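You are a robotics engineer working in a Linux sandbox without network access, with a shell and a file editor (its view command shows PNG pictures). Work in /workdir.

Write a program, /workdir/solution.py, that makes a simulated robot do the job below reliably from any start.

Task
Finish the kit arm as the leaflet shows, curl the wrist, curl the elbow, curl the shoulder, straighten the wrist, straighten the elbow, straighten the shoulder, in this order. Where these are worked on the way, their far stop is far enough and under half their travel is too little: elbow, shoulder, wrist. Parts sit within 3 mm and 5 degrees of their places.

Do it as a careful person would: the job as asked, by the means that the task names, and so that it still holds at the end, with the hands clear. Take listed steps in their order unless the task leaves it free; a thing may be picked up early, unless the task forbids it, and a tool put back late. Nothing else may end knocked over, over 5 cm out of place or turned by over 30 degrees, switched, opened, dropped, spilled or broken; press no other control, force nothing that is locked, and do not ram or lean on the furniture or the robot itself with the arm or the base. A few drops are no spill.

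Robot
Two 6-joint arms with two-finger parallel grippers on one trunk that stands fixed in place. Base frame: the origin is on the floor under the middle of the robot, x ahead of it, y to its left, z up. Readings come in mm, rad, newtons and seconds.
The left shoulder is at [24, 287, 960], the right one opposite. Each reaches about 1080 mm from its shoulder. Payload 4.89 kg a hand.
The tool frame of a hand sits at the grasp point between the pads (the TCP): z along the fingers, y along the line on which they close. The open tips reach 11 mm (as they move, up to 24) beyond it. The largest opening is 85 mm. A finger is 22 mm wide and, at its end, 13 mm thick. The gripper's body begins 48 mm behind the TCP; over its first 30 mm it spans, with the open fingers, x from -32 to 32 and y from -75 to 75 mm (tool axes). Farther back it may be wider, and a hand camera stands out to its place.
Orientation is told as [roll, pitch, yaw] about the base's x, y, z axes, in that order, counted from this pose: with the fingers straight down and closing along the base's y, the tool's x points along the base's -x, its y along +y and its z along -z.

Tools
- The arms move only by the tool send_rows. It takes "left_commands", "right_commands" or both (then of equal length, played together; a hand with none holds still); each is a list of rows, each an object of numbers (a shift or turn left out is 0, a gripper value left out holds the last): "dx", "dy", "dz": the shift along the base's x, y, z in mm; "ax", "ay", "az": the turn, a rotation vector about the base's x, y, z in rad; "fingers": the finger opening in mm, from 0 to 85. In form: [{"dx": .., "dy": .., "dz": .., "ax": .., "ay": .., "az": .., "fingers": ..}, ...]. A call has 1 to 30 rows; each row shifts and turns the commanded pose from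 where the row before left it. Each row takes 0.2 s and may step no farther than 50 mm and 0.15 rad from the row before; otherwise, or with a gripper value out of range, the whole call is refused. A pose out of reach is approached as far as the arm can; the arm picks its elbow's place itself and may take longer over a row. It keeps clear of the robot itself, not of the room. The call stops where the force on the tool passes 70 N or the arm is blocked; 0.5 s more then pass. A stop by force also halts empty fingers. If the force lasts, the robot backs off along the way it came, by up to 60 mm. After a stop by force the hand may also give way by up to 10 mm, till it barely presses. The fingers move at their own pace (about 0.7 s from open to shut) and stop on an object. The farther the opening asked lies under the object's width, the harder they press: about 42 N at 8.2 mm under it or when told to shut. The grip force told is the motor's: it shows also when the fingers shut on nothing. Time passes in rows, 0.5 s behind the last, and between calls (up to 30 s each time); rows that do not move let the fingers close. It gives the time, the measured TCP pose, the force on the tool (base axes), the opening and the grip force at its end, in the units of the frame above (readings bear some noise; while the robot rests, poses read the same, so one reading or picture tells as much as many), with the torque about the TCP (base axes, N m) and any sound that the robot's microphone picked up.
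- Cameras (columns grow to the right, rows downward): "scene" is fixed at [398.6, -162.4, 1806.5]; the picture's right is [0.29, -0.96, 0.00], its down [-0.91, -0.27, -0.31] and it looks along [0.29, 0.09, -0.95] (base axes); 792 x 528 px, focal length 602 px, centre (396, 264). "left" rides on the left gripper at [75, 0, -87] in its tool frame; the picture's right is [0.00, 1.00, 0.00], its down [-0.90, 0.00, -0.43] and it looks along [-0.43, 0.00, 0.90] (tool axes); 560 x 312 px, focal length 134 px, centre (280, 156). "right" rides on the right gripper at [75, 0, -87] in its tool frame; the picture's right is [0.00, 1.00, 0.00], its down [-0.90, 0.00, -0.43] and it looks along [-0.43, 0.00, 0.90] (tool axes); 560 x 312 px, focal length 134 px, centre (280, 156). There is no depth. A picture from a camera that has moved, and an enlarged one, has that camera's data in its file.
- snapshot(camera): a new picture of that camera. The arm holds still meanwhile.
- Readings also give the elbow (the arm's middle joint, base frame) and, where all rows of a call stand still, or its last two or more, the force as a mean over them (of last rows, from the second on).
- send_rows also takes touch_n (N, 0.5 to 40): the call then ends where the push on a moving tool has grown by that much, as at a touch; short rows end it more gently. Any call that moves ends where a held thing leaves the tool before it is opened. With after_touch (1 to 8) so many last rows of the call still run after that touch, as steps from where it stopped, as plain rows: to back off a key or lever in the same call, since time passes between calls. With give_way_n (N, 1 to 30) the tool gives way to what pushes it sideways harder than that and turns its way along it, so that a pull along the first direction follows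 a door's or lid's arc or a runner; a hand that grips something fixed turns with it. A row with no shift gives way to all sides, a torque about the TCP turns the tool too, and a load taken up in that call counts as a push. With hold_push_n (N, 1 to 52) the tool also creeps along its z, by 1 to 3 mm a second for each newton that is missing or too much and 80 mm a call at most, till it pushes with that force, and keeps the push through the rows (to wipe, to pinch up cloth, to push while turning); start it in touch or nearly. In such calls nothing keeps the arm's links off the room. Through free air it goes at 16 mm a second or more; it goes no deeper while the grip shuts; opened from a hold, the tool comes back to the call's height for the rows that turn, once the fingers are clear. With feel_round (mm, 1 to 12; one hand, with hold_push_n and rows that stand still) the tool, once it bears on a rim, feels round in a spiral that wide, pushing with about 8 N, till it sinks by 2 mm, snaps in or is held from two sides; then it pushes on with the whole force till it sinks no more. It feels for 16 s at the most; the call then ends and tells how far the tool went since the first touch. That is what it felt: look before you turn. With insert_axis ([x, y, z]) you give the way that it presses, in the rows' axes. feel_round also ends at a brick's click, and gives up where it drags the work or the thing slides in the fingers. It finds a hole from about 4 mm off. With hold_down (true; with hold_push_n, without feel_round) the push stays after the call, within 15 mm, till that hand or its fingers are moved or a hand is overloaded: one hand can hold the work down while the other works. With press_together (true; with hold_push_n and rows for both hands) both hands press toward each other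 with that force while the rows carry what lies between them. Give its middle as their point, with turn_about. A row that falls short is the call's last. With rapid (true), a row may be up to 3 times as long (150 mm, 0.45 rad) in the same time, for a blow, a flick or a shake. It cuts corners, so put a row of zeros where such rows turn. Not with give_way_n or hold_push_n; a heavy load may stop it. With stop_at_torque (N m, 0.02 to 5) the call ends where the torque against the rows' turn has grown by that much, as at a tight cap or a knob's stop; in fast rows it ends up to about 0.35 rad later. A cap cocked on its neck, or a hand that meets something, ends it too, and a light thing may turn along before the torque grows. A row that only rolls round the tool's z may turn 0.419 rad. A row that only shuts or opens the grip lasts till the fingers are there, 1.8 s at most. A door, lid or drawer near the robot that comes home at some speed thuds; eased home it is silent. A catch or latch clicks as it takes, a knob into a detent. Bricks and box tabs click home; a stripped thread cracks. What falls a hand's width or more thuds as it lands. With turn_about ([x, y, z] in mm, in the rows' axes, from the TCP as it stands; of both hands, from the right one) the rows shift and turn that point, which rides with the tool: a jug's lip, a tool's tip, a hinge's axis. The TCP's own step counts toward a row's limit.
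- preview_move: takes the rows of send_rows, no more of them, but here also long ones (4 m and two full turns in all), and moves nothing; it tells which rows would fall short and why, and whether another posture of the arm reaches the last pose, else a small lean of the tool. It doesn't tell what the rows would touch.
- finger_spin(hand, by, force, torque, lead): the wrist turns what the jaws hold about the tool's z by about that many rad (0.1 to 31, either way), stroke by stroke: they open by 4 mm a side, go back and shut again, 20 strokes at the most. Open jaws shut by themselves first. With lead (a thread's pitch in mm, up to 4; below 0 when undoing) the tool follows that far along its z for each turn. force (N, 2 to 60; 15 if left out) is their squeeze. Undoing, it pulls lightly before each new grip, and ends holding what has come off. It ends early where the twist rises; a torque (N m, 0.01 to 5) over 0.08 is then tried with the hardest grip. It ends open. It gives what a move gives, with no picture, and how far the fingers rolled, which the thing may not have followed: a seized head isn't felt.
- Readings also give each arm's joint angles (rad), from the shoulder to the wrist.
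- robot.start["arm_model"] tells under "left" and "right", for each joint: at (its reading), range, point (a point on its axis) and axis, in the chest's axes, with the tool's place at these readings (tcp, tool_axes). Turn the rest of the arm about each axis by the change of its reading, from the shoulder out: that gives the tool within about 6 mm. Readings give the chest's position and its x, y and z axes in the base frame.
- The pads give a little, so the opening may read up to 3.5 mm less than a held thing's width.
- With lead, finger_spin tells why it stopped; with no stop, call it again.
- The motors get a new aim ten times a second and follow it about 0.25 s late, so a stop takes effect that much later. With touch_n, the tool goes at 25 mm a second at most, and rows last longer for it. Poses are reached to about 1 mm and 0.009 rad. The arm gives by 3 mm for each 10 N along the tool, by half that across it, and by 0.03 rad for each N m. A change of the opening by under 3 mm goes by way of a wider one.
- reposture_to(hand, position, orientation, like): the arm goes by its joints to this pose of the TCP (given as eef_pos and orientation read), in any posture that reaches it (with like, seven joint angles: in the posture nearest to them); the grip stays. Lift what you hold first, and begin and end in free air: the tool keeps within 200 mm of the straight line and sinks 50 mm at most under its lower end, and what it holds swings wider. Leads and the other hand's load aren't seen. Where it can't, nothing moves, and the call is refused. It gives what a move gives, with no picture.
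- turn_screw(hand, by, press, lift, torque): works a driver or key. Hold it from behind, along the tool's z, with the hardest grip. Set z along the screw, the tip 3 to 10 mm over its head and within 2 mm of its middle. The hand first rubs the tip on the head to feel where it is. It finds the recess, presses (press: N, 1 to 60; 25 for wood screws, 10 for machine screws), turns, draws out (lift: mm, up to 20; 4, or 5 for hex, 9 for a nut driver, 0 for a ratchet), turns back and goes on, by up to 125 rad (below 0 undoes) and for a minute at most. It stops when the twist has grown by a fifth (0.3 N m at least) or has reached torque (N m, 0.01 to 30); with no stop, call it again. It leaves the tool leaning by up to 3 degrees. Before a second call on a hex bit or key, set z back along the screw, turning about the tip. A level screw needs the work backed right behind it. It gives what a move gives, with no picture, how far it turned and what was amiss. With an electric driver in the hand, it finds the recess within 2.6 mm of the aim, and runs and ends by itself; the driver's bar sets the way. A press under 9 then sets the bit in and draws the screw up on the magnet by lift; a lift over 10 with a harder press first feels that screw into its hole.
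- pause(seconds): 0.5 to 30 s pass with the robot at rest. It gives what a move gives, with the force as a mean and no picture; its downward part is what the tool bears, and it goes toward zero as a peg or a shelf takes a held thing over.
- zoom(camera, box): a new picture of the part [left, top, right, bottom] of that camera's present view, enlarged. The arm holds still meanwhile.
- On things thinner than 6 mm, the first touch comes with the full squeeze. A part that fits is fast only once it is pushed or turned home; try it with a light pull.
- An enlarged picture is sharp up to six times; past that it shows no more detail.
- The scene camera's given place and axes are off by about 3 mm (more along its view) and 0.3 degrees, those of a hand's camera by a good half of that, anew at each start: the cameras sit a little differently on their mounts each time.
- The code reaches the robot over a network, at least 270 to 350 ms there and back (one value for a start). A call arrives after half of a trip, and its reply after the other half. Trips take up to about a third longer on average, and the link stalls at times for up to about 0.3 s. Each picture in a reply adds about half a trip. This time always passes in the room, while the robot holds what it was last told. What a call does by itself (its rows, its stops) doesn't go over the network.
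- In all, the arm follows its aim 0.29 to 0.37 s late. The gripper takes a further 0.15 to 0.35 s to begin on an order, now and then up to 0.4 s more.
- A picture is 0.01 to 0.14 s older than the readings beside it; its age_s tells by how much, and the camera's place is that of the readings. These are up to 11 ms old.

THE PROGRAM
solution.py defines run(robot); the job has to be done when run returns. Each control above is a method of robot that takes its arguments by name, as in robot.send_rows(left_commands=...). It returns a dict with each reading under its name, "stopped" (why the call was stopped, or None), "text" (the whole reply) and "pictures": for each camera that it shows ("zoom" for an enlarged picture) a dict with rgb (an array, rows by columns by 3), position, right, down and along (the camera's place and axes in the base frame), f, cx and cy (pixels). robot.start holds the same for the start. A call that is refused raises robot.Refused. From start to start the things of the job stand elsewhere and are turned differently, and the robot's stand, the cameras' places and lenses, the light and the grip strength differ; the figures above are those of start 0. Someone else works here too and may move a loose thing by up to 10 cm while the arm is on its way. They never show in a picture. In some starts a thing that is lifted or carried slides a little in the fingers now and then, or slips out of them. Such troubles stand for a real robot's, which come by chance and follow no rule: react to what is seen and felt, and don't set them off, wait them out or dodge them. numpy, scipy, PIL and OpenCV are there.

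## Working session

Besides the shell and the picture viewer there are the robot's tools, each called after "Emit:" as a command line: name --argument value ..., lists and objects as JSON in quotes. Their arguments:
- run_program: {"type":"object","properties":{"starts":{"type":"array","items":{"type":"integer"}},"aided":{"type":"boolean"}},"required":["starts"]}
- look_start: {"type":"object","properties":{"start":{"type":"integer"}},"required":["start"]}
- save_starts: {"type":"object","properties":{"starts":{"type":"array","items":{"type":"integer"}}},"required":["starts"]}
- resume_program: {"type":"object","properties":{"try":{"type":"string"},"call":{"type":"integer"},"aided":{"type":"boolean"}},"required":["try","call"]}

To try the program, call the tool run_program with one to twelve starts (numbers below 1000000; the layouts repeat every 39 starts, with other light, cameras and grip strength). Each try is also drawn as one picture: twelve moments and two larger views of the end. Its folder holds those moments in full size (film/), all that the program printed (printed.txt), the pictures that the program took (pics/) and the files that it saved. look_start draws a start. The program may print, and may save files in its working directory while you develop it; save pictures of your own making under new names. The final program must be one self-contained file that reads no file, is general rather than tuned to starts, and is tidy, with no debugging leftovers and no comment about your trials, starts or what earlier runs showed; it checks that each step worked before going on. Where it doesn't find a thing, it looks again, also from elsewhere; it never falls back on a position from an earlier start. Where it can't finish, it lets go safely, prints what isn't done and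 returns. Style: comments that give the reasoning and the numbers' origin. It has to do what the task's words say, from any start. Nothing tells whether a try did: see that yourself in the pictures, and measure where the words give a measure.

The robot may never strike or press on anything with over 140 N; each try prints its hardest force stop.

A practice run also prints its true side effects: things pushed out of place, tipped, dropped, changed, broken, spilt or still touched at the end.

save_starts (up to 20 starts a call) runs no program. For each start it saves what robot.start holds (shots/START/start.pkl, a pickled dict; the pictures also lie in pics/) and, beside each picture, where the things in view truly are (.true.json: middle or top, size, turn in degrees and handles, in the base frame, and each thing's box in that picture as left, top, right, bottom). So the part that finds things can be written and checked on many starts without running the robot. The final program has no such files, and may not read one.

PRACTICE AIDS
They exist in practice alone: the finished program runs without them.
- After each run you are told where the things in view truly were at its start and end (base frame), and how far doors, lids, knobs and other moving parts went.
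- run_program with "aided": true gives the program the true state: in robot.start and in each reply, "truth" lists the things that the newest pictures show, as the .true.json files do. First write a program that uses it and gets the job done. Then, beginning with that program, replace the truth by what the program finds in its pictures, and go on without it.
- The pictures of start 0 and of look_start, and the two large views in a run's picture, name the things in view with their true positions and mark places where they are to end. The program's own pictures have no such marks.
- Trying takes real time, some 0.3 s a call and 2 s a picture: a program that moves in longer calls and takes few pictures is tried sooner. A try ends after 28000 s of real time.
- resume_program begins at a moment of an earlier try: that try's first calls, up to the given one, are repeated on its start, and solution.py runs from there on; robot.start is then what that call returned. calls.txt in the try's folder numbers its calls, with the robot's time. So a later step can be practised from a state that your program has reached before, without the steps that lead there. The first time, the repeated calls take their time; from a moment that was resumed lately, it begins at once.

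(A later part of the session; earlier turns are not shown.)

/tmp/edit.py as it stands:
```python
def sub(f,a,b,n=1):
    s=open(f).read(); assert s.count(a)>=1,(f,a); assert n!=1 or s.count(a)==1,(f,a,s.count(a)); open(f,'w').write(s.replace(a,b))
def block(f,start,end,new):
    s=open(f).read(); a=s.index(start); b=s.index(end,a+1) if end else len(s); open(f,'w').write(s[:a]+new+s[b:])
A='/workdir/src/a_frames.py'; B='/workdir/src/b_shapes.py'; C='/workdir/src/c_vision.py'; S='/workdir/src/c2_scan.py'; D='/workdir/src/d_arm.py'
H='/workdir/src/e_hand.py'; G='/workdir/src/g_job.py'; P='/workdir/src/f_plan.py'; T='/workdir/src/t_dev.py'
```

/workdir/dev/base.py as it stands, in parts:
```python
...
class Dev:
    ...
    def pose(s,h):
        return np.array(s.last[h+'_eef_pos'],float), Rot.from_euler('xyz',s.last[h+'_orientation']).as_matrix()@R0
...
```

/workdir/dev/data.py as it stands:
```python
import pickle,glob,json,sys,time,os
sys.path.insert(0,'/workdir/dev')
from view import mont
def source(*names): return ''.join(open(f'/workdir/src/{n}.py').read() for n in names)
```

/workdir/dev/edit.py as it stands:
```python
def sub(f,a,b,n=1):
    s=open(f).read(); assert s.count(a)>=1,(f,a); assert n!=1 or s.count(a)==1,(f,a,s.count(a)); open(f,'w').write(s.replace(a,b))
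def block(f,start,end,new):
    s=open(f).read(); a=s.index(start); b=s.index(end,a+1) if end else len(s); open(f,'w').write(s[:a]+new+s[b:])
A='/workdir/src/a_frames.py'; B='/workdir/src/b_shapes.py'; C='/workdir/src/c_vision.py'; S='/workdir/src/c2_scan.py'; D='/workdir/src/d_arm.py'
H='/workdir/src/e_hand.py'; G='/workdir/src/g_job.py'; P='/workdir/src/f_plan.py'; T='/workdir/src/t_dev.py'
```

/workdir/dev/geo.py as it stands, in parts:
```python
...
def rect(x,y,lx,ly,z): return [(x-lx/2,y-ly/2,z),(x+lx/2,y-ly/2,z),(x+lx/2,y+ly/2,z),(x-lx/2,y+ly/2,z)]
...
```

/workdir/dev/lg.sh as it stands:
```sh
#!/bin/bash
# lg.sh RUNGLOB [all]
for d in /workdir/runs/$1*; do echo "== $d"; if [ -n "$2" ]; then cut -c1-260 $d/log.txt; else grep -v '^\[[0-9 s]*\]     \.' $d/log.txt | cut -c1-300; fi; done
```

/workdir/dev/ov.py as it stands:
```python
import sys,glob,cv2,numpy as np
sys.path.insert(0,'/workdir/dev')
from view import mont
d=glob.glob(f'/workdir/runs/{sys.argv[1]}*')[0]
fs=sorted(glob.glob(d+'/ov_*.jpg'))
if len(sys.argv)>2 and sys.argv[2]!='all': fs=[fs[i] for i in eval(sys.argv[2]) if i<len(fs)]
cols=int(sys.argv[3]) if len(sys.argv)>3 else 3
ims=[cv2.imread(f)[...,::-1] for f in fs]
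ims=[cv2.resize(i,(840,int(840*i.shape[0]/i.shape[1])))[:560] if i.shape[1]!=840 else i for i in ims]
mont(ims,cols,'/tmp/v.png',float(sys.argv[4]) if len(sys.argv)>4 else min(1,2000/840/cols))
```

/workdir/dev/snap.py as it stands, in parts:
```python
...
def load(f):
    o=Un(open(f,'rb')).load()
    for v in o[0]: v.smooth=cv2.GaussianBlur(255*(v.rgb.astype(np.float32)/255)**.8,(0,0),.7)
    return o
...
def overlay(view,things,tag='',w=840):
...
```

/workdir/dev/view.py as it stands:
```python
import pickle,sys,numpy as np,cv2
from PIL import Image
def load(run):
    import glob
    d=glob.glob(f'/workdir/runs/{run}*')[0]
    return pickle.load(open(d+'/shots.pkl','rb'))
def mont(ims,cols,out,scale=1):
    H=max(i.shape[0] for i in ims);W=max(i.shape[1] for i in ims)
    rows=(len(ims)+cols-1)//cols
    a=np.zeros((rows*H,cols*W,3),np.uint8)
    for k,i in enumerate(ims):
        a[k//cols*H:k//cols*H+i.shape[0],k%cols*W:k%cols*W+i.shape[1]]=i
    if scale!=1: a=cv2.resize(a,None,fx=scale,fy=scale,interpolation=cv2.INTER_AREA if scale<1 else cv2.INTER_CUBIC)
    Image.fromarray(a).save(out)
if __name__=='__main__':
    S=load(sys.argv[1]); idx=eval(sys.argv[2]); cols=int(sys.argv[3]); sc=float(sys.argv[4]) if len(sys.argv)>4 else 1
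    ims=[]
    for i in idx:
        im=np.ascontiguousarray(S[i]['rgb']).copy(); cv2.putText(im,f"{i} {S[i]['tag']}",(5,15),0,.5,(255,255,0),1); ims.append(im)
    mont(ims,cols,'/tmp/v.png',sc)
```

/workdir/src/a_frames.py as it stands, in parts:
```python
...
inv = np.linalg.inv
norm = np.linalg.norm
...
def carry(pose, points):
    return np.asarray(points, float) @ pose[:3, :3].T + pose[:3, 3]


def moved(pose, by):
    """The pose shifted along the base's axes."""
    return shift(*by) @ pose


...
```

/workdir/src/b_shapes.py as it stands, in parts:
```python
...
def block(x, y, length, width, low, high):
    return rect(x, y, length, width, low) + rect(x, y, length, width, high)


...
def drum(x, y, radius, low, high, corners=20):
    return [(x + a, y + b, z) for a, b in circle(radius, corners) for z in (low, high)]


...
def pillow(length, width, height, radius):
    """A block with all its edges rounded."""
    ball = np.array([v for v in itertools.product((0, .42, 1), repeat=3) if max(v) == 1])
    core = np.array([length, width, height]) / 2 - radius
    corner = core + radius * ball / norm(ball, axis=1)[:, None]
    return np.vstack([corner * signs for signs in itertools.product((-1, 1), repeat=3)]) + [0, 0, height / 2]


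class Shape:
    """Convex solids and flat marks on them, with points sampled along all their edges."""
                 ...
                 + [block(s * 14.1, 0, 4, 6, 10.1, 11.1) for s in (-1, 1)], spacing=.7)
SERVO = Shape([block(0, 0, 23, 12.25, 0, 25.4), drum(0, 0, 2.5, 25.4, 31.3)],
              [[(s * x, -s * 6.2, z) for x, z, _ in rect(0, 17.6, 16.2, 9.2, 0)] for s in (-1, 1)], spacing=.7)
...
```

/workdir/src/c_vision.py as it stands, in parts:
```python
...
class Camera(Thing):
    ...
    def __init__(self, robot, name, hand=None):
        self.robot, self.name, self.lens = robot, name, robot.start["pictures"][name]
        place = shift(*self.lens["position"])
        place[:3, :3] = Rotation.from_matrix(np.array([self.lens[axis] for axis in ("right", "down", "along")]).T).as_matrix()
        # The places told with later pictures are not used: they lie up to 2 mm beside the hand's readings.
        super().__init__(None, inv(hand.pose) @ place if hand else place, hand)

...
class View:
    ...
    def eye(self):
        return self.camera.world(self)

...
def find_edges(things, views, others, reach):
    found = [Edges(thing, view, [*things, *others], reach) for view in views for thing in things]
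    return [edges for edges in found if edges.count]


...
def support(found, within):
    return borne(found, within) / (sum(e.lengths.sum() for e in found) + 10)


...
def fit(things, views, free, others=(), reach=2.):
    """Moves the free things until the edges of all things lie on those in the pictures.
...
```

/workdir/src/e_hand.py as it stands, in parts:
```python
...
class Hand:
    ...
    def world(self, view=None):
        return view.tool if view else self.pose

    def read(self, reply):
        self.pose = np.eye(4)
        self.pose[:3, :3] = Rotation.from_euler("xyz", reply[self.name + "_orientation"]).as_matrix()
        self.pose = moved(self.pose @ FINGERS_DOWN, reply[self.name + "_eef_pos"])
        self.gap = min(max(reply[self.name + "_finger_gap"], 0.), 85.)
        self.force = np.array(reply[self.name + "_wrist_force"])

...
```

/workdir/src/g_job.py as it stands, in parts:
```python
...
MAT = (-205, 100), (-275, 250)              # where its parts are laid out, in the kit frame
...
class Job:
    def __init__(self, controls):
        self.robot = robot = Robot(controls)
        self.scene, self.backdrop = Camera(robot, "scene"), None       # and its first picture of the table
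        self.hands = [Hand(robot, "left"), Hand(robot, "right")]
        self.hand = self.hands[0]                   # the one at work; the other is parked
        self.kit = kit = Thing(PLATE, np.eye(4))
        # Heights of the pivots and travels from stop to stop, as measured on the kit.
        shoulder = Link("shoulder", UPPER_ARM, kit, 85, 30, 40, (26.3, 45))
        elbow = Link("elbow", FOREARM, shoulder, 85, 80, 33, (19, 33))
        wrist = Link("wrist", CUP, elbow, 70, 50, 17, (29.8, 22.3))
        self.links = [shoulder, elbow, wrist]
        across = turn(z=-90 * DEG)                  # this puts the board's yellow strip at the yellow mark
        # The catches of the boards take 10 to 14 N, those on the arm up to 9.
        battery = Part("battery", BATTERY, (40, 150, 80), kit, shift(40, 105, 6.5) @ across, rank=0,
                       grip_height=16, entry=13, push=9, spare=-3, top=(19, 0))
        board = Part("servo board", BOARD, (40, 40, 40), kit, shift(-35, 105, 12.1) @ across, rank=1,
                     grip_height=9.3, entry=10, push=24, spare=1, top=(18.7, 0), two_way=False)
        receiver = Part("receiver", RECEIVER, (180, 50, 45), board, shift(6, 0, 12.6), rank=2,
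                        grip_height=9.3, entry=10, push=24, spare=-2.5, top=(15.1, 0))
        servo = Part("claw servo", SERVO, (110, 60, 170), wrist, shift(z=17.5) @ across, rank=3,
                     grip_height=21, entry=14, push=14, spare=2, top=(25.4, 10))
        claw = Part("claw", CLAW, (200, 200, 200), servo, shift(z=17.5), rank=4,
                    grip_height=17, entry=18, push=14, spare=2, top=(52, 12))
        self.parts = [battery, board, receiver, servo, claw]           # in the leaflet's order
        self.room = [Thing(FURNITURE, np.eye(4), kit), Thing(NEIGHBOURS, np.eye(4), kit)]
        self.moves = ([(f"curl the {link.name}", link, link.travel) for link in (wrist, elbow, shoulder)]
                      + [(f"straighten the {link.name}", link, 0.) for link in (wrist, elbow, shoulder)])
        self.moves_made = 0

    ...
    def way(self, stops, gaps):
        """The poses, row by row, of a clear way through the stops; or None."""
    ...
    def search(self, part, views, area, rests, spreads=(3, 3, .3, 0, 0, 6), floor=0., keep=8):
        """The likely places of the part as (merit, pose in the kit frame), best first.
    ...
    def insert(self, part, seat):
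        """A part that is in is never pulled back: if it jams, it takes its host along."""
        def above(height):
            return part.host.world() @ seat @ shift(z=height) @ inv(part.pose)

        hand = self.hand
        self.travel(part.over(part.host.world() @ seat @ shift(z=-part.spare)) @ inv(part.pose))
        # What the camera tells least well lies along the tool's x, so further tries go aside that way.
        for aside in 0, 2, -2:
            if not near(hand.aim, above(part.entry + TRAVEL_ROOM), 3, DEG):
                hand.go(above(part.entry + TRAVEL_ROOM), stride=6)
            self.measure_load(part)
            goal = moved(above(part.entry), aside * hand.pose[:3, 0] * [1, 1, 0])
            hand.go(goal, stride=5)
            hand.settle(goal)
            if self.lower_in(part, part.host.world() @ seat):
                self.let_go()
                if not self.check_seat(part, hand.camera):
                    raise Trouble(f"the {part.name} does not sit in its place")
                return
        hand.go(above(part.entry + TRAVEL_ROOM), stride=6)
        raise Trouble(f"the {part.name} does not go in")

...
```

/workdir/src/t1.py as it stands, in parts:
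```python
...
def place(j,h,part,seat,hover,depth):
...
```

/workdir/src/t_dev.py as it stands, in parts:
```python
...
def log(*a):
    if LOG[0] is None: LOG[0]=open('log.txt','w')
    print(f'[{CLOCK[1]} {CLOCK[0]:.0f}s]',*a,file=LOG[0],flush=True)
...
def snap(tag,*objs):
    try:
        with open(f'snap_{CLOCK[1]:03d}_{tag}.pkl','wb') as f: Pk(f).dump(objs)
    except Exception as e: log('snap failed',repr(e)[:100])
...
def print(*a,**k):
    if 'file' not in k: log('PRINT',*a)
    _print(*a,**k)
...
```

```bash
cd /workdir; for s in 0 3 4 7 15 18; do dev/lg.sh "018_start$s" | grep -E '==|lower_in|measure_load claw|PRINT|FAIL|push_home|real' | cut -c1-175; done 2>&1 | sed 's/ cpu [0-9]*$//' | head -120
```

```text
== /workdir/runs/018_start0
[39 86s] lower_in battery ->  True at 0.2 0.0 3.3 | 0.3 -0.1 0.0 catches 0 
[86 195s] lower_in servo board ->  True at 0.0 -0.1 0.1 | 0.1 -0.0 0.2 catches 1 
[113 251s] lower_in receiver ->  True at -0.4 -0.2 1.3 | 0.3 0.3 0.0 catches 2 
[127 290s] measure_load claw servo ->  moved 0.6 0.1 -0.6 | 0.3 0.1 -0.1 err [ 0.1 -0.7 -2. ] yaw -0.1 tilt 0/0 angles -0.1/0.0 0.4/0.0 0.1/0.0 kit 808.2 -49.4 741.5 | 0.0 -0.
[135 303s] lower_in claw servo ->  True at 0.8 -0.2 -1.0 | -0.2 0.1 0.3 catches 3 
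[150 347s] measure_load claw ->  moved 0.7 0.1 -0.5 | 0.2 -0.0 0.2 err [-0.2 -0.4 -1.5] yaw 0.3 tilt 0/0 angles -0.0/0.0 0.7/0.0 -0.9/0.3 kit 808.2 -49.4 741.5 | 0.0 -0.0 0.2 
[161 363s] lower_in claw ->  True at 0.6 0.0 -0.5 | -0.1 -0.1 0.1 catches 4 
[266 592s] PRINT done
[266 592s] real 700
== /workdir/runs/018_start3
[37 84s] lower_in battery ->  True at -0.5 -0.3 2.6 | 0.3 0.3 -0.0 catches 0 
[59 124s] lower_in servo board ->  True at -0.3 -0.3 -0.1 | -0.2 0.1 0.2 catches 1 
[84 164s] lower_in receiver ->  True at -0.5 -0.1 1.3 | 0.2 0.0 -0.2 catches 1 
[100 195s] push_home receiver ->  catches 2 
[111 224s] measure_load claw servo ->  moved 0.3 -0.0 -0.9 | 0.1 -0.2 -0.0 err [-0.7 -1.5 -2. ] yaw -0.3 tilt 0/0 angles 0.2/0.0 0.1/0.0 -1.0/0.0 kit 677.3 29.1 741.4 | -0.0 0
[121 238s] lower_in claw servo ->  True at 0.7 -0.3 -1.1 | 0.2 -0.0 -0.5 catches 3 
[135 274s] measure_load claw ->  moved -0.8 0.0 0.7 | 0.2 -0.1 0.0 err [-0.7 -0.6 -1.3] yaw 0.4 tilt 1/1 angles -0.4/-0.0 0.3/-0.0 -0.4/-0.0 kit 676.1 28.0 741.4 | -0.0 0.0 -4
[146 289s] lower_in claw ->  True at 0.3 -0.1 -0.1 | 0.1 0.5 -0.2 catches 4 
[229 479s] PRINT done
[229 479s] real 608
== /workdir/runs/018_start4
[54 125s] lower_in battery ->  True at -0.7 -0.2 3.1 | -0.3 -0.2 -0.0 catches 0 
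[77 169s] lower_in servo board ->  True at -0.1 0.1 0.4 | -0.1 -0.3 -0.1 catches 1 
[105 215s] lower_in receiver ->  True at 0.3 -0.3 1.4 | -0.4 -0.8 0.1 catches 1 
[120 237s] push_home receiver ->  catches 2 
[143 298s] measure_load claw servo ->  moved 0.6 0.0 -0.8 | 0.1 0.1 -0.0 err [-0.9 -1.4 -1.7] yaw -0.0 tilt 0/0 angles -0.2/0.0 0.3/0.0 -0.2/0.0 kit 818.4 -112.2 741.7 | -0.0 
[153 312s] lower_in claw servo ->  True at 0.6 -0.1 -1.2 | 0.0 0.3 0.0 catches 3 
[168 343s] measure_load claw ->  moved -0.6 -0.1 0.7 | -0.1 0.3 -0.0 err [0.4 0.5 0. ] yaw 0.0 tilt 1/1 angles -0.3/-0.0 0.7/-0.0 -0.3/-0.0 kit 819.1 -111.5 741.7 | -0.0 0.0 -
[181 361s] lower_in claw ->  True at -0.0 0.0 0.1 | -0.2 -0.1 0.2 catches 4 
[290 598s] PRINT done
[290 598s] real 710
== /workdir/runs/018_start7
[38 93s] lower_in battery ->  True at 0.1 0.1 3.0 | 0.3 -0.1 -0.1 catches 0 
[64 140s] lower_in servo board ->  True at -0.3 -0.2 -0.1 | 0.2 -0.2 0.2 catches 1 
[87 186s] lower_in receiver ->  True at -0.5 0.1 0.8 | 0.0 0.6 0.2 catches 2 
[99 213s] measure_load claw servo ->  moved 0.3 0.0 -0.5 | 0.2 -0.4 -0.0 err [-0.3 -0.1 -1.5] yaw 0.3 tilt 1/1 angles -0.1/0.0 0.2/0.0 -0.9/0.0 kit 747.8 -41.3 741.5 | -0.0 -0
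[109 228s] lower_in claw servo ->  True at 1.1 0.3 -0.9 | 0.2 -0.1 0.0 catches 3 
[120 253s] measure_load claw ->  moved 0.4 0.1 0.2 | 0.5 -0.7 0.5 err [-0.4 -0.5 -1.4] yaw 0.3 tilt 1/2 angles -0.2/-0.0 -0.0/-0.0 -0.5/0.0 kit 747.9 -41.2 741.5 | -0.0 -0.0 -
[130 267s] lower_in claw ->  True at 1.5 0.2 -0.4 | 0.2 -0.1 -0.1 catches 4 
[233 496s] PRINT done
[233 496s] real 606
== /workdir/runs/018_start15
[39 83s] lower_in battery ->  True at 1.3 0.1 2.8 | 0.0 0.0 -0.0 catches 0 
[60 123s] lower_in servo board ->  True at -0.1 0.1 0.1 | 0.1 0.0 0.1 catches 1 
[95 190s] lower_in receiver ->  True at -0.5 0.0 -0.4 | 0.3 0.3 -0.2 catches 2 
[106 216s] measure_load claw servo ->  moved 0.2 -0.1 -0.6 | -0.1 0.2 0.1 err [-0.2 -0.6 -0.9] yaw -0.3 tilt 0/0 angles -0.1/0.0 0.2/0.0 -0.4/0.0 kit 708.2 -50.0 741.8 | 0.0 -
[115 229s] lower_in claw servo ->  True at 1.0 -0.5 -1.1 | -0.0 -0.0 -0.2 catches 3 
[133 274s] measure_load claw ->  moved -0.2 -0.1 -0.1 | 0.0 0.6 0.0 err [ 0.2 -0.9 -0.4] yaw 0.2 tilt 0/0 angles -0.6/-0.0 1.0/0.0 -1.0/0.0 kit 708.3 -50.6 741.8 | 0.0 -0.0 0.
[143 289s] lower_in claw ->  True at 0.9 -0.5 -0.5 | 0.1 0.5 -0.1 catches 4 
[248 508s] PRINT done
[248 508s] real 583
== /workdir/runs/018_start18
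[40 93s] lower_in battery ->  True at 1.2 -0.5 1.4 | -0.3 -0.9 -0.2 catches 0 
[60 127s] lower_in servo board ->  True at 0.2 -0.3 0.5 | -0.1 0.1 -0.0 catches 1 
[83 168s] lower_in receiver ->  True at 0.0 0.1 1.2 | -0.1 -0.2 -0.1 catches 2 
[96 196s] measure_load claw servo ->  moved 0.0 0.0 1.0 | 0.1 -0.1 -0.0 err [-0.7 -0.6 -0.7] yaw -0.5 tilt 0/0 angles 0.7/0.0 -0.3/0.0 -0.7/0.0 kit 607.8 -40.1 741.1 | 0.0 -0.
[107 212s] lower_in claw servo ->  True at 0.8 -0.0 -0.4 | 0.1 -0.1 0.3 catches 3 
[124 257s] measure_load claw ->  moved -0.4 -0.0 0.3 | -0.1 0.4 -0.0 err [-0.8 -0.7 -0.6] yaw -0.1 tilt 1/0 angles 1.0/-0.0 -0.7/-0.0 -0.3/-0.0 kit 608.1 -39.9 741.1 | -0.0 -0
[133 270s] lower_in claw ->  True at 0.4 -0.2 0.3 | 0.1 0.2 -0.1 catches 4 
[219 467s] PRINT done
[219 467s] real 555
```

```bash
cd /workdir; cat > dev/z1.py <<'EOF'
exec(open('/workdir/dev/snap.py').read())
name=sys.argv[1]; ims=[]
for f in sorted(glob.glob('/workdir/runs/018_*/snap_*_confirm.pkl')):
    views,things,kit,hand,before,parts,links,args,truth,_=load(f)
    p=args[0]
    if p.name!=name: continue
    p0=p.pose; others=[t for t in things if t is not p]
    s0=support(find_edges([p],views,others,.4),.3)
    ims.append(overlay(views[0],things,f[14:26],640))
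    out=[]
    for dz in (-1,0,.5,1,1.5,2,3):
        p.pose=p0; e=carry(inv(kit.pose),views[0].eye()[:3,3])-p0[:3,3]-[0,0,p.shape.middle[2]]
        p.pose=moved(p0,e/e[2]*(dz-p0[2,3]))
        s=fit([p],views,{p:(2,2,0,0,0,3)},others,1)
        F=find_edges([p],views,others,.4); o=np.concatenate([e.offsets/e.scale for e in F]); w=np.concatenate([e.trust*e.lengths for e in F])
        out.append(f'{dz}:{(w*np.exp(-(o/.12)**2)).sum()/len(w):.2f}')
    print(f[14:26],f'z {p0[2,3]:.1f} kitz {kit.pose[2,3]:.1f} s {s0:.2f}',*out)
cv2.imwrite('/tmp/v.png',np.vstack([np.hstack(ims[i:i+2]) for i in (0,2)])[...,::-1])
EOF
python dev/z1.py "claw servo"
```

```text
018_start0/s z 0.0 kitz 741.5 s 0.57 -1:0.38 0:0.46 0.5:0.47 1:0.46 1.5:0.44 2:0.41 3:0.34
018_start10/ z -0.0 kitz 741.5 s 0.75 -1:0.52 0:0.56 0.5:0.56 1:0.54 1.5:0.52 2:0.47 3:0.40
018_start12/ z -0.0 kitz 741.7 s 0.77 -1:0.56 0:0.63 0.5:0.62 1:0.59 1.5:0.57 2:0.53 3:0.44
018_start15/ z -0.1 kitz 741.8 s 0.61 -1:0.42 0:0.44 0.5:0.46 1:0.46 1.5:0.45 2:0.43 3:0.38
018_start18/ z 0.0 kitz 741.1 s 0.81 -1:0.59 0:0.70 0.5:0.69 1:0.64 1.5:0.60 2:0.59 3:0.46
018_start3/s z -0.1 kitz 741.4 s 0.70 -1:0.48 0:0.46 0.5:0.45 1:0.45 1.5:0.44 2:0.41 3:0.34
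018_start4/s z -0.1 kitz 741.7 s 0.62 -1:0.53 0:0.50 0.5:0.47 1:0.44 1.5:0.43 2:0.43 3:0.38
018_start7/s z -0.1 kitz 741.5 s 0.69 -1:0.53 0:0.54 0.5:0.51 1:0.47 1.5:0.41 2:0.36 3:0.31
```

View /tmp/v.png

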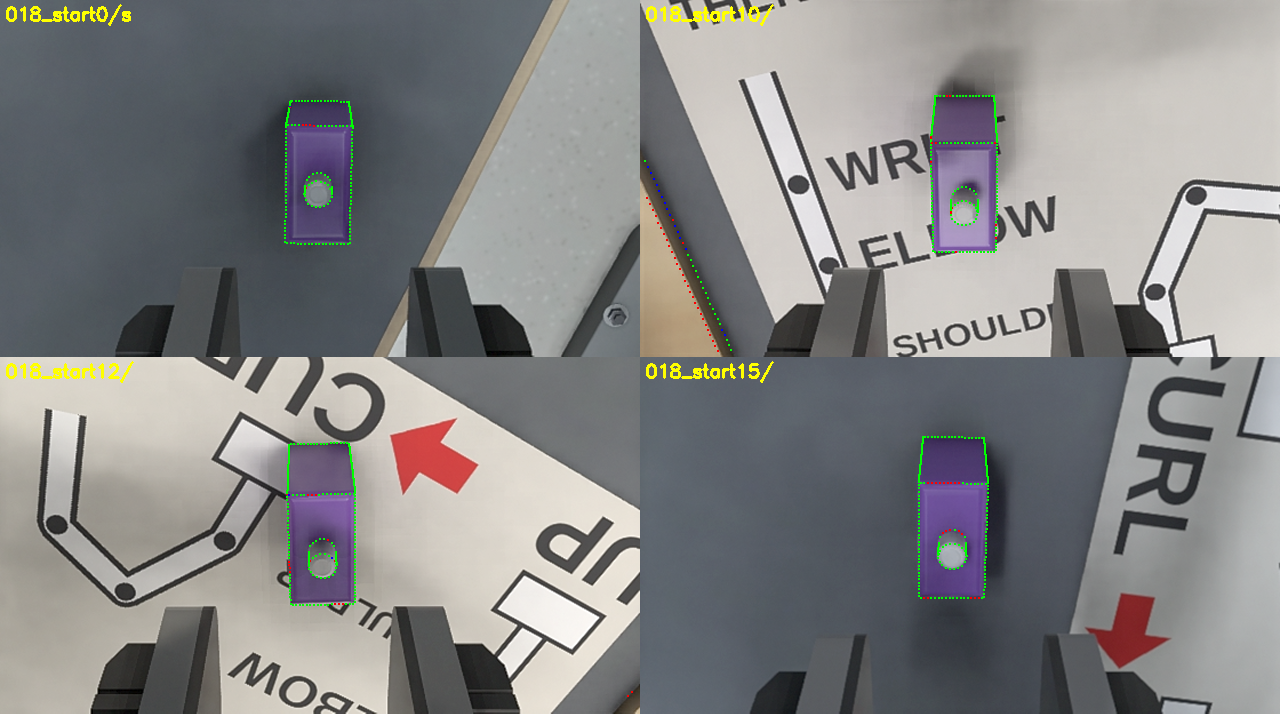

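```bash
cd /workdir; dev/lg.sh 018_start12 all | awk '/^\[15[3-9] |^\[1[6-9][0-9] /' | cut -c1-190; 
```

```text
[153 352s]   search claw servo 0.5s [(1.58, 620, -158, 757, 1.0), (1.58, 620, -158, 757, 1.0), (0.77, 624, -161, 757, 1.0), (0.75, 622, -161, 757, 1.0)] true [619.0, -159.0, 759.0]
[153 352s] confirm claw servo ->  True err [ 0.9  0.6 -1.7] yaw 0.1 tilt 0/0 share 0.20 ov46-46 cpu 0
[154 356s]     . r 10 {'touch_n': 6}  [617.3, -160.7, 780.5] F [-0.2, 0.8, 0.8] T [0.0, 0.01, 0.0] gap 24.4 0.1  
[155 358s]     . r 1   [618.9, -159.3, 779.4] F [0.0, -0.3, 0.1] T [-0.03, -0.02, -0.01] gap 24.4 0.1  
[156 359s]     . r 1   [619.4, -159.0, 778.3] F [0.0, 0.7, 0.1] T [-0.01, -0.04, 0.01] gap 24.4 0.0  
[157 361s]     . r 3  0.0 [619.4, -159.0, 778.2] F [-0.3, -0.4, -0.6] T [-0.01, 0.01, -0.01] gap 12.0 32.2  
[158 364s]     . r 13 {'touch_n': 8}  [618.5, -162.8, 839.3] F [0.2, 0.1, -0.4] T [-0.01, -0.01, 0.01] gap 12.0 31.7  
[158 364s] pick_up claw servo ->  gap 12.0  cpu 0
[159 372s]     . r 30   [625.7, -16.0, 1053.2] F [0.2, 0.4, 0.6] T [-0.02, 0.01, -0.01] gap 12.0 31.6  
[160 375s]     . r 6   [655.2, -3.5, 1058.3] F [0.3, 0.1, -0.6] T [-0.01, 0.01, 0.01] gap 12.0 31.5  
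[161 375s] measure_load claw servo ->  moved -0.3 0.1 -0.1 | 0.1 0.3 -0.0 err [ 0.2 -1.  -1.7] yaw 0.2 tilt 0/0 angles 0.1/0.0 0.2/0.0 -0.4/0.0 kit 658.0 0.4 741.7 | 0.0 -0.0 0.1 share 0.68 
[162 377s]     . r 2   [656.2, -3.2, 1049.0] F [-0.1, -0.2, 0.0] T [-0.01, 0.0, -0.01] gap 12.0 31.7  
[163 378s]     . r 1   [657.9, 0.2, 1049.3] F [-0.3, -0.3, 0.1] T [0.03, 0.0, 0.03] gap 12.0 31.8  
[164 380s]     . r 1   [657.2, 0.7, 1049.2] F [0.6, 0.8, -0.6] T [-0.04, 0.01, 0.01] gap 12.0 31.4  
[165 381s]     . r 1   [658.1, -1.0, 1050.0] F [0.5, 0.0, 0.6] T [0.01, -0.02, 0.0] gap 12.0 31.7  
[166 382s]     . r 1   [657.6, -0.1, 1050.1] F [-0.3, -0.3, 0.0] T [0.02, 0.0, -0.04] gap 12.0 31.8  
[167 383s]     . r 1   [658.4, 0.5, 1050.1] F [-0.4, 0.1, -0.2] T [0.04, -0.05, -0.01] gap 12.0 31.8  
[168 385s]     . r 2   [658.4, 0.3, 1046.8] F [-0.2, 0.8, 0.3] T [0.01, -0.04, 0.03] gap 12.0 31.4  
[169 386s]     . r 2   [658.6, 2.4, 1044.4] F [0.1, 0.2, 0.3] T [0.0, -0.03, 0.0] gap 12.0 32.1  
[170 388s]     . r 2   [658.4, 1.5, 1044.0] F [-0.5, 0.3, 5.5] T [0.1, 0.02, 0.0] gap 12.0 31.9  
[171 389s]     . r 2   [658.5, 1.4, 1043.9] F [0.1, 0.0, 10.7] T [0.09, 0.0, -0.01] gap 12.0 31.7  
[172 391s]     . r 2   [658.5, 1.5, 1043.7] F [-1.4, -1.3, 17.2] T [0.13, 0.06, 0.02] gap 12.0 31.8  
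[173 392s]     . r 1   [658.4, 2.1, 1044.0] F [0.6, -1.7, 4.7] T [0.0, -0.03, -0.01] gap 12.0 32.1  
[173 392s] lower_in claw servo ->  False at -1.8 0.6 8.2 | 0.4 0.5 0.1 catches 2  cpu 0
[174 394s]     . r 4   [655.2, -1.7, 1061.4] F [-0.7, 0.1, 1.0] T [0.01, 0.02, -0.01] gap 12.0 31.8  
[175 394s] measure_load claw servo ->  moved -0.4 0.1 -0.1 | 0.2 0.5 -0.0 err [ 0.1 -1.4 -1.6] yaw 0.2 tilt 0/1 angles 0.2/0.0 0.0/0.0 -0.4/-0.0 kit 657.7 0.4 741.7 | 0.0 -0.0 0.1 share 0.69
[176 396s]     . r 3   [654.3, -1.1, 1049.7] F [0.3, 0.0, 0.5] T [-0.04, -0.01, 0.0] gap 12.0 32.2  
[177 397s]     . r 1   [657.3, 1.3, 1049.6] F [-1.5, 0.1, 0.0] T [-0.03, 0.0, -0.01] gap 12.0 32.2  
[178 399s]     . r 1   [657.7, 2.6, 1049.7] F [-0.1, -1.0, 0.5] T [0.01, 0.01, 0.0] gap 12.0 31.8  
[179 400s]     . r 3   [658.2, 1.5, 1047.0] F [-0.5, -0.7, -1.2] T [0.03, 0.01, 0.0] gap 12.0 32.1  
[180 402s]     . r 3   [657.7, 2.4, 1044.3] F [-0.5, -0.6, 2.9] T [0.01, -0.04, 0.02] gap 12.0 31.4  
[181 404s]     . r 3   [657.8, 2.2, 1044.1] F [-0.7, 0.7, 8.8] T [0.12, 0.04, 0.02] gap 12.0 31.9  
[182 405s]     . r 3   [658.3, 2.3, 1043.9] F [-0.4, -0.8, 13.0] T [0.12, 0.03, -0.01] gap 12.0 31.8  
[183 407s]     . r 3   [658.2, 2.5, 1043.7] F [1.2, -0.8, 20.3] T [0.21, -0.04, 0.0] gap 12.0 31.8  
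[184 408s]     . r 1   [657.6, 2.3, 1044.0] F [1.4, 0.7, 3.3] T [0.02, -0.03, -0.04] gap 12.0 31.9  
[184 408s] lower_in claw servo ->  False at -2.0 -0.1 8.2 | 0.1 0.2 0.1 catches 2  cpu 0
[185 410s]     . r 4   [654.8, -3.1, 1060.9] F [-0.5, -0.2, -1.1] T [0.03, -0.01, -0.04] gap 12.0 32.5  
[186 410s] measure_load claw servo ->  moved -0.4 0.1 -0.2 | 0.2 0.6 0.0 err [-0.3 -1.9 -2.2] yaw 0.2 tilt 0/1 angles 0.3/0.0 0.2/0.0 -0.7/-0.0 kit 657.8 0.4 741.7 | 0.0 -0.0 0.1 share 0.66 
[187 412s]     . r 3   [656.2, -5.5, 1049.4] F [-0.2, 0.0, 0.4] T [0.02, 0.0, 0.0] gap 12.0 31.5  
[188 414s]     . r 1   [656.8, -1.6, 1050.4] F [0.3, -0.1, -0.3] T [-0.02, 0.0, 0.03] gap 12.0 31.9  
[189 415s]     . r 1   [657.9, -1.6, 1049.3] F [-0.1, 0.2, -1.0] T [0.0, -0.03, 0.02] gap 12.0 32.2  
[190 416s]     . r 1   [657.8, -1.4, 1049.3] F [-0.9, 0.6, -0.2] T [-0.01, 0.01, -0.01] gap 12.0 31.9  
[191 418s]     . r 1   [657.8, -1.5, 1049.3] F [-0.4, -0.2, -0.3] T [0.01, 0.02, 0.02] gap 12.0 31.5  
[192 419s]     . r 1   [657.9, -1.5, 1049.9] F [-0.8, 0.8, -0.9] T [0.0, 0.0, 0.02] gap 12.0 32.0  
[193 420s]     . r 3   [658.3, -2.1, 1047.0] F [0.2, -0.3, -0.1] T [0.01, 0.02, 0.0] gap 12.0 31.8  
[194 422s]     . r 3   [656.8, -1.5, 1045.1] F [0.7, -0.3, 0.0] T [0.0, -0.01, -0.02] gap 12.0 31.8  
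[195 424s]     . r 3   [657.1, -1.8, 1042.8] F [0.5, 0.4, 3.3] T [0.01, 0.05, -0.03] gap 12.0 32.1  
[196 426s]     . r 3   [657.7, -2.0, 1038.5] F [1.4, 0.5, 0.2] T [0.03, -0.07, 0.01] gap 12.0 31.5  
[197 427s]     . r 3   [657.7, -1.0, 1035.7] F [1.1, -0.4, 0.3] T [-0.01, -0.07, 0.0] gap 12.0 31.8  
[198 429s]     . r 3   [657.9, -1.1, 1034.3] F [2.4, 2.2, 4.6] T [0.24, -0.03, -0.02] gap 12.0 31.4  heard: snap
[198 429s] lower_in claw servo ->  True at 1.1 0.1 -1.7 | 0.1 0.8 -0.4 catches 3  cpu 0
[199 431s]     . r 3  24.25 [657.9, -1.3, 1034.3] F [-0.9, 0.5, -0.2] T [0.01, 0.02, 0.03] gap 23.8 0.1  
```

```bash
cd /workdir; python dev/ov.py 018_start12 "[47,49,50,52]" 2
```

```text
(no output)
```

View /tmp/v.png

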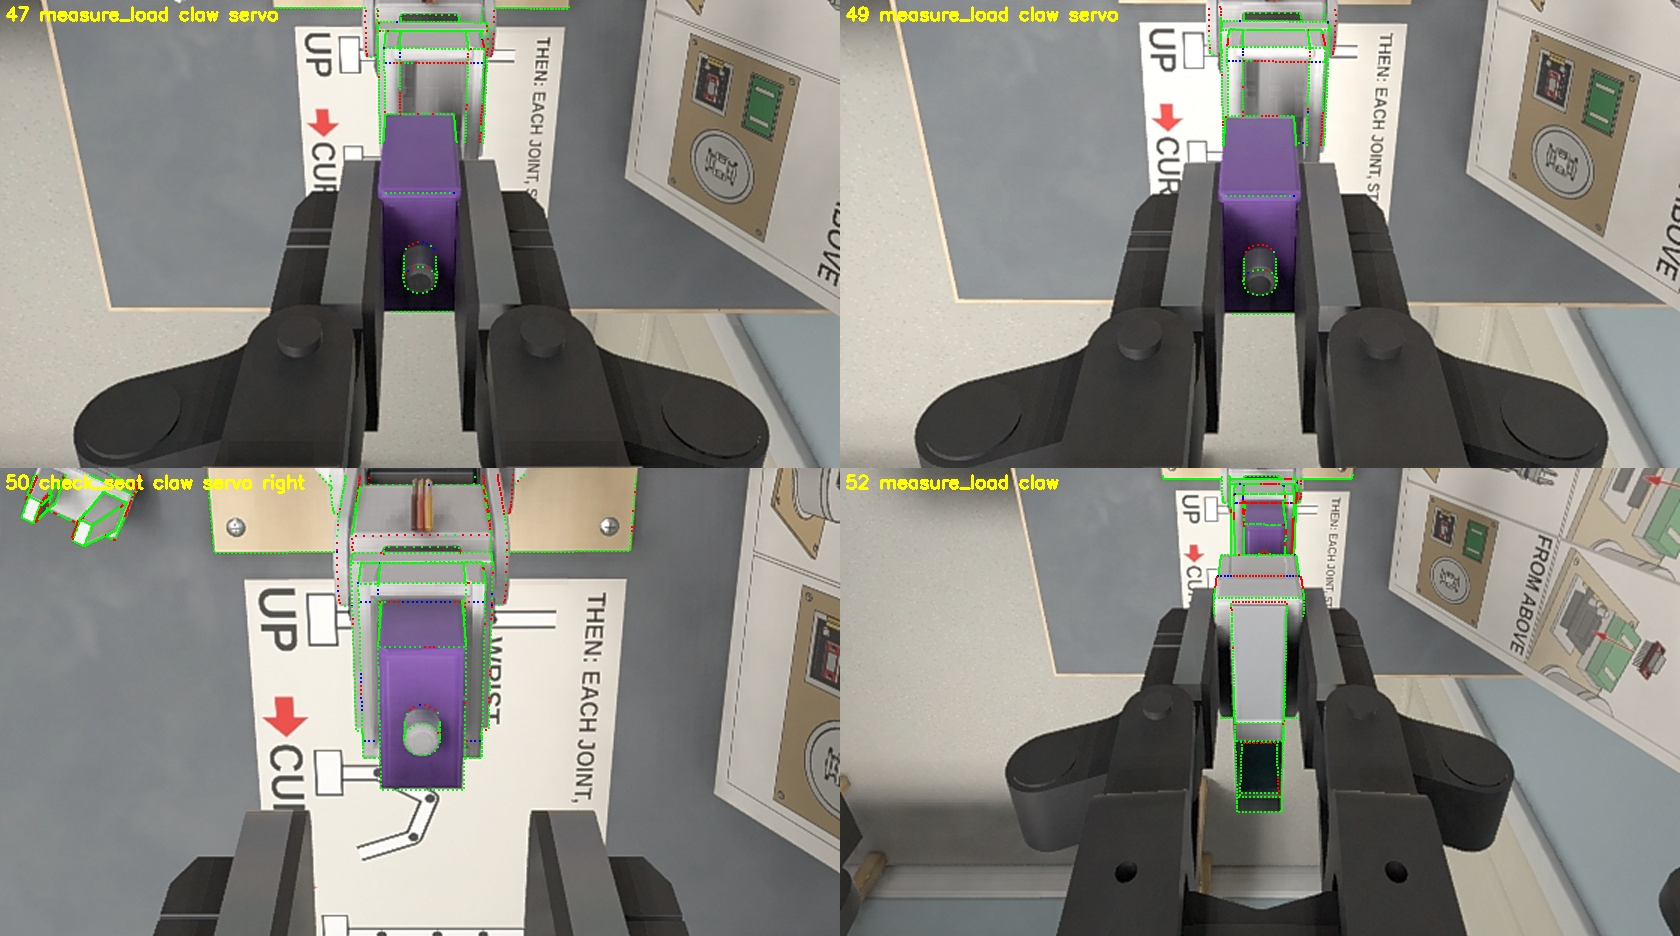

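```bash
cd /workdir; cat > dev/z2.py <<'EOF'
exec(open('/workdir/dev/snap.py').read())
from scipy.optimize import minimize
def model(L,W,Hh,r,top,rs=2.5):
    body=pillow(L,W,Hh,r) if r else block(0,0,L,W,0,Hh)
    return Shape([body, drum(0, 0, rs, Hh, top)],[[(s * x, -s * (W/2+.07), z) for x, z, _ in rect(0, 17.6, 16.2, 9.2, 0)] for s in (-1, 1)], spacing=.7)
D=[]
for d in sorted(glob.glob('/workdir/runs/018_*')):
    o={}
    for f in sorted(glob.glob(d+'/snap_*_confirm.pkl')+glob.glob(d+'/snap_*_measure_load.pkl')+glob.glob(d+'/snap_*_check_seat.pkl')):
        z=load(f)
        if z[7][0].name=='claw servo': o[f.split('_',3)[-1][:-4]]=z
    D.append(o)
for par in [(23,12.25,25.4,0,31.3),(23,12.25,26,1,32),(23,12.25,26,.8,32),(23.2,12.25,26,1,32),(23,12.25,26.4,1,32.4),(23,12.25,25.7,.6,31.7)]:
    sh=model(*par); rows=[]
    for o in D:
        row=[]
        for k in ('confirm','measure_load','check_seat'):
            views,things,kit,hand,before,parts,links,args,truth,_=o[k]; p=args[0]; p0=p.pose; p.shape=sh; others=[t for t in things if t is not p]
            s=fit([p],views,{p:(2,.5,3,.5,.7,.5) if k!='confirm' else (2,2,.01,0,0,3)},others,1)
            d=(inv(p0)@p.pose)[:3,3]; sg=np.sign((inv(p.world())@views[0].eye())[0,3])
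            row+=[d[0]*sg,d[2],s]; p.pose=p0
        rows.append(row)
    print(par,np.mean(rows,0).round(2),np.std(rows,0).round(2)[[0,3,4,6,7]])
EOF
python dev/z2.py
```

```text
(23, 12.25, 25.4, 0, 31.3) [ 0.   -0.    0.69 -0.45 -0.64  0.62 -0.22 -0.61  0.72] [0.   0.33 0.52 0.32 0.67]
(23, 12.25, 26, 1, 32) [0.15 0.   0.7  0.29 0.34 0.63 0.1  0.32 0.74] [0.12 0.38 0.46 0.26 0.64]
(23, 12.25, 26, 0.8, 32) [0.13 0.   0.7  0.16 0.08 0.63 0.03 0.03 0.74] [0.1  0.38 0.5  0.27 0.65]
(23.2, 12.25, 26, 1, 32) [0.15 0.   0.7  0.22 0.16 0.62 0.12 0.17 0.74] [0.12 0.36 0.5  0.26 0.61]
(23, 12.25, 26.4, 1, 32.4) [ 0.3   0.    0.69  0.18 -0.15  0.61  0.12 -0.03  0.74] [0.15 0.38 0.54 0.27 0.65]
(23, 12.25, 25.7, 0.6, 31.7) [ 0.05  0.    0.71  0.1   0.15  0.63 -0.06 -0.04  0.74] [0.09 0.39 0.49 0.29 0.64]
```

```bash
cd /workdir; cat > dev/e9.py <<'EOF'
import sys; sys.path.insert(0,'/workdir/dev')
from edit import *
sub(B,"SERVO = Shape([block(0, 0, 23, 12.25, 0, 25.4), drum(0, 0, 2.5, 25.4, 31.3)],","SERVO = Shape([pillow(23, 12.25, 26, 1), drum(0, 0, 2.5, 26, 32)],")
sub(G,"top=(25.4, 10)","top=(26, 10)")
sub(G,"""        # What the camera tells least well lies along the tool's x, so further tries go aside that way.
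        for aside in 0, 2, -2:
""","""        # The arm may stray by 2 mm on the way down, so the same aim is worth a second try. What the
        # camera tells least well lies along the tool's x, so further tries go aside that way.
        for aside in 0, 0, 1.5, -1.5:
""")
sub(C,"""        place[:3, :3] = Rotation.from_matrix(np.array([self.lens[axis] for axis in ("right", "down", "along")]).T).as_matrix()
""","""        axes = np.array([self.lens[axis] for axis in ("right", "down", "along")])
        place[:3, :3] = Rotation.from_matrix(axes.T).as_matrix()
""")
EOF
python dev/e9.py; cat > dev/z3.py <<'EOF'
exec(open('/workdir/dev/snap.py').read())
class J(Job):
    def __init__(s): pass
for f in sorted(glob.glob('/workdir/runs/01[78]_*/snap_*_take_stock.pkl')):
    views,things,kit,hand,before,parts,links,args,truth,_=load(f)
    j=J(); j.kit,j.parts,j.links,j.hand=kit,parts,links,hand
    p=parts[3]; old=p.pose; parts[4].known=False; p.known=False
    views=[v for v in views if v.camera.name=='scene'][-6:]
    r=j.search(p,views,MAT,[np.eye(4)])
    print(f[14:26],[(round(m,2),round(norm((q-old)[:3,3]),1)) for m,q in r[:5]])
EOF
python dev/z3.py 2>&1 | sed 's/np.float64//g'
```

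```text
017_start0/s [((1.55), (0.1)), ((1.55), (0.1)), ((1.0), (131.8)), ((0.99), (131.8)), ((0.9), (0.4))]
017_start1/s [((1.8), (0.3)), ((1.79), (0.3)), ((0.85), (70.2)), ((0.8), (68.8)), ((0.8), (7.4))]
017_start10/ [((1.89), (0.0)), ((1.88), (0.0)), ((0.83), (12.7)), ((0.78), (12.7)), ((0.77), (6.2))]
017_start11/ [((1.74), (0.3)), ((1.74), (0.3)), ((1.33), (0.3)), ((1.09), (65.2)), ((1.04), (65.2))]
017_start12/ [((1.64), (0.3)), ((1.59), (0.3)), ((0.91), (0.6)), ((0.89), (0.7)), ((0.88), (149.9))]
017_start4/s [((1.6), (0.2)), ((1.59), (0.2)), ((0.95), (214.3)), ((0.94), (0.3)), ((0.93), (0.3))]
017_start7/s [((1.66), (0.3)), ((1.62), (0.3)), ((0.91), (86.5)), ((0.9), (86.5)), ((0.78), (0.2))]
018_start0/s [((1.56), (0.1)), ((1.55), (0.1)), ((1.02), (131.8)), ((1.01), (131.8)), ((0.9), (0.2))]
018_start10/ [((1.89), (0.0)), ((1.88), (0.0)), ((0.83), (12.7)), ((0.78), (12.7)), ((0.77), (6.2))]
018_start12/ [((1.62), (0.3)), ((1.58), (0.3)), ((0.92), (0.5)), ((0.89), (0.7)), ((0.83), (1.3))]
018_start15/ [((1.77), (0.2)), ((1.7), (0.2)), ((0.97), (1.5)), ((0.93), (1.4)), ((0.91), (129.5))]
018_start18/ [((1.72), (0.0)), ((1.72), (0.0)), ((0.95), (0.9)), ((0.92), (121.9)), ((0.9), (6.8))]
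018_start3/s [((1.55), (0.2)), ((1.51), (0.2)), ((0.93), (0.3)), ((0.9), (0.5)), ((0.9), (0.5))]
018_start4/s [((1.61), (0.2)), ((1.6), (0.2)), ((0.94), (214.2)), ((0.94), (0.3)), ((0.94), (0.3))]
018_start7/s [((1.66), (0.3)), ((1.62), (0.3)), ((0.91), (86.5)), ((0.9), (86.5)), ((0.78), (0.1))]
```

```bash
cd /workdir; python - <<'EOF'
import glob,re,collections
M=collections.defaultdict(list); C=collections.defaultdict(list)
for f in sorted(glob.glob('runs/01[78]_*/log.txt')):
    L=open(f).read().split('\n'); st=True
    for i,l in enumerate(L):
        if 'take_stock' in l: st=False
        m=re.search(r'search (.*?) [\d.]+s \[\(([\d.]+)',l)
        if m and st: M[m[1]].append(float(m[2]))
        elif m and 'confirm' in L[i+1]: C[m[1]].append(float(m[2]))
for k in M: print(k,sorted(M[k]),'\n   confirm',sorted(C[k]))
EOF
grep -h 'check_seat' runs/018_*/log.txt | sed -E 's/.*check_seat (.*) (left|right) ->  (True|False).* ev ([-0-9.]+) share ([0-9.]+).*/\1 \3 \4 \5/' | python -c "
import sys,collections
D=collections.defaultdict(list)
for l in sys.stdin:
    *n,ok,e,s=l.split(); D[' '.join(n),ok].append((float(e),float(s)))
for k,v in D.items(): print(k,len(v),'ev',sorted(x[0] for x in v)[:4],'share',sorted(x[1] for x in v)[:4])
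"; grep -h measure_arm runs/018_*/log.txt | sed -E 's/.*share ([0-9.]+).*/\1/' | sort | head -5 | tr '\n' ' '; grep -h 'measure_load' runs/018_*/log.txt | sed -E 's/.*measure_load (.*) ->.*share ([0-9.]+).*/\2 \1/' | sort | head -6;  grep -h 'survey' runs/018_*/log.txt | sed -E 's/.*share ([0-9.]+).*/\1/' | sort | head -4
```

```text
battery [0.75, 1.78, 1.78, 1.81, 1.81, 1.81, 1.81, 1.83, 1.86, 1.86, 1.86, 1.89, 1.89, 1.9, 1.9, 1.93, 1.93] 
   confirm [1.05, 1.44, 1.53, 1.71, 1.74, 1.78, 1.84, 1.85, 1.87, 1.87, 1.88, 1.88, 1.89, 1.9, 1.9, 1.91, 1.91, 1.92, 1.93, 1.95, 1.95]
servo board [0.41, 0.47, 0.67, 0.72, 0.76, 0.76, 1.5, 1.5, 1.51, 1.51, 1.52, 1.52, 1.59, 1.6, 1.64, 1.67, 1.67, 1.69, 1.69, 1.7, 1.72, 1.72] 
   confirm [1.37, 1.4, 1.42, 1.44, 1.46, 1.49, 1.5, 1.52, 1.53, 1.54, 1.55, 1.57, 1.58, 1.59, 1.62, 1.62, 1.62, 1.63, 1.63, 1.64, 1.65, 1.66, 1.67, 1.68, 1.68, 1.69, 1.69, 1.69, 1.7, 1.71, 1.71, 1.72]
receiver [0.44, 0.5, 0.52, 0.53, 0.58, 0.63, 0.63, 0.64, 0.65, 0.7, 0.72, 0.72, 0.84, 0.87, 0.88, 1.53, 1.58, 1.58, 1.6, 1.62, 1.62, 1.64, 1.64, 1.64, 1.66, 1.68, 1.68, 1.69, 1.74, 1.74, 1.78] 
   confirm [0.17, 1.46, 1.49, 1.5, 1.51, 1.51, 1.52, 1.53, 1.54, 1.54, 1.55, 1.56, 1.56, 1.57, 1.59, 1.59, 1.59, 1.6, 1.62, 1.62, 1.62, 1.62, 1.64, 1.65, 1.68, 1.69, 1.7, 1.72, 1.72, 1.74, 1.74, 1.79]
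claw servo [0.33, 0.45, 0.62, 0.62, 1.38, 1.45, 1.47, 1.47, 1.48, 1.49, 1.58, 1.58, 1.59, 1.63, 1.64, 1.65, 1.66, 1.77, 1.77, 1.77] 
   confirm [1.33, 1.38, 1.44, 1.46, 1.47, 1.49, 1.5, 1.53, 1.54, 1.55, 1.55, 1.56, 1.56, 1.56, 1.57, 1.58, 1.6, 1.65, 1.67, 1.69, 1.7, 1.75, 1.76, 1.77]
claw [0.33, 0.44, 0.62, 1.28, 1.36, 1.36, 1.38, 1.38, 1.42, 1.42, 1.42, 1.43, 1.53, 1.56, 1.63, 1.63, 1.66, 1.66, 1.73] 
   confirm [0.56, 0.88, 1.12, 1.26, 1.33, 1.34, 1.35, 1.35, 1.36, 1.36, 1.38, 1.39, 1.39, 1.43, 1.44, 1.46, 1.48, 1.49, 1.6, 1.65, 1.68]
('battery', 'True') 25 ev [0.29, 0.55, 0.62, 0.65] share [0.34, 0.68, 0.73, 0.74]
('servo board', 'True') 24 ev [0.58, 0.59, 0.6, 0.61] share [0.59, 0.67, 0.67, 0.67]
('receiver', 'True') 28 ev [0.38, 0.38, 0.42, 0.45] share [0.43, 0.44, 0.48, 0.53]
('claw servo', 'True') 8 ev [0.45, 0.49, 0.5, 0.51] share [0.66, 0.66, 0.71, 0.72]
('claw', 'True') 24 ev [0.36, 0.38, 0.39, 0.4] share [0.45, 0.49, 0.52, 0.53]
0.50 0.51 0.54 0.55 0.56 0.40 claw servo
0.47 claw servo
0.55 claw servo
0.57 claw servo
0.58 claw servo
0.60 claw servo
0.70
0.74
0.74
0.74
```

```bash
cd /workdir; grep -E 'check_seat battery.*share 0.3|measure_load.*share 0.4' runs/018_*/log.txt | cut -c1-260; for d in runs/018_*; do awk '/take_stock/{exit} /inspect|locate|changed/{print FILENAME": "$0}' $d/log.txt | cut -c1-200; done; grep -E 'confirm.*False' runs/018_*/log.txt | cut -c1-200; grep -E 'inspect' runs/018_*/log.txt | cut -c1-200
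```

```text
runs/018_start15/log.txt:[106 216s] measure_load claw servo ->  moved 0.2 -0.1 -0.6 | -0.1 0.2 0.1 err [-0.2 -0.6 -0.9] yaw -0.3 tilt 0/0 angles -0.1/0.0 0.2/0.0 -0.4/0.0 kit 708.2 -50.0 741.8 | 0.0 -0.0 0.4 share 0.40 ov31-31 cpu 0
runs/018_start18/log.txt:[96 196s] measure_load claw servo ->  moved 0.0 0.0 1.0 | 0.1 -0.1 -0.0 err [-0.7 -0.6 -0.7] yaw -0.5 tilt 0/0 angles 0.7/0.0 -0.3/0.0 -0.7/0.0 kit 607.8 -40.1 741.1 | 0.0 -0.0 -44.7 share 0.47 ov25-25 cpu 0
runs/018_start3/log.txt:[151 300s] check_seat battery left ->  True at 1.1 -0.9 -0.3 | -1.4 0.4 0.1 err [-2.  -2.   0.1] yaw 0.3 tilt 1/0 ev 0.29 share 0.34 ov32-32 cpu 0
runs/018_start10/log.txt:[74 146s] inspect servo board ->  False err [ 20.4 -10.7  54.4] yaw 0.4 tilt 0/21 col 0.00 share 0.10 ov25-26 cpu 12
runs/018_start10/log.txt:[83 173s] inspect servo board ->  True err [ 0.4 -0.1  0.6] yaw -0.4 tilt 21/21 col 0.99 share 0.17 ov27-28 cpu 13
runs/018_start10/log.txt:[138 280s] inspect receiver ->  True err [-0.  -0.1  1.3] yaw 0.1 tilt 1/0 col 0.40 share 0.35 ov39-40 cpu 7
runs/018_start12/log.txt:[40 90s] inspect battery ->  True err [ 1.8 11.7  7.3] yaw 0.5 tilt 138/0 col 0.94 share 0.30 ov17-18 cpu 8
runs/018_start12/log.txt:[44 108s] inspect battery ->  True err [0.7 1.1 2.4] yaw 2.3 tilt 8/0 col 0.82 share 0.32 ov19-20 cpu 8
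runs/018_start12/log.txt:[83 188s] inspect servo board ->  False err [12.3 -6.  67.3] yaw -51.6 tilt 9/0 col 0.00 share 0.04 ov30-31 cpu 12
runs/018_start12/log.txt:[92 216s] inspect servo board ->  True err [0.4 0.9 0.4] yaw 0.4 tilt 0/0 col 0.91 share 0.14 ov32-33 cpu 13
```

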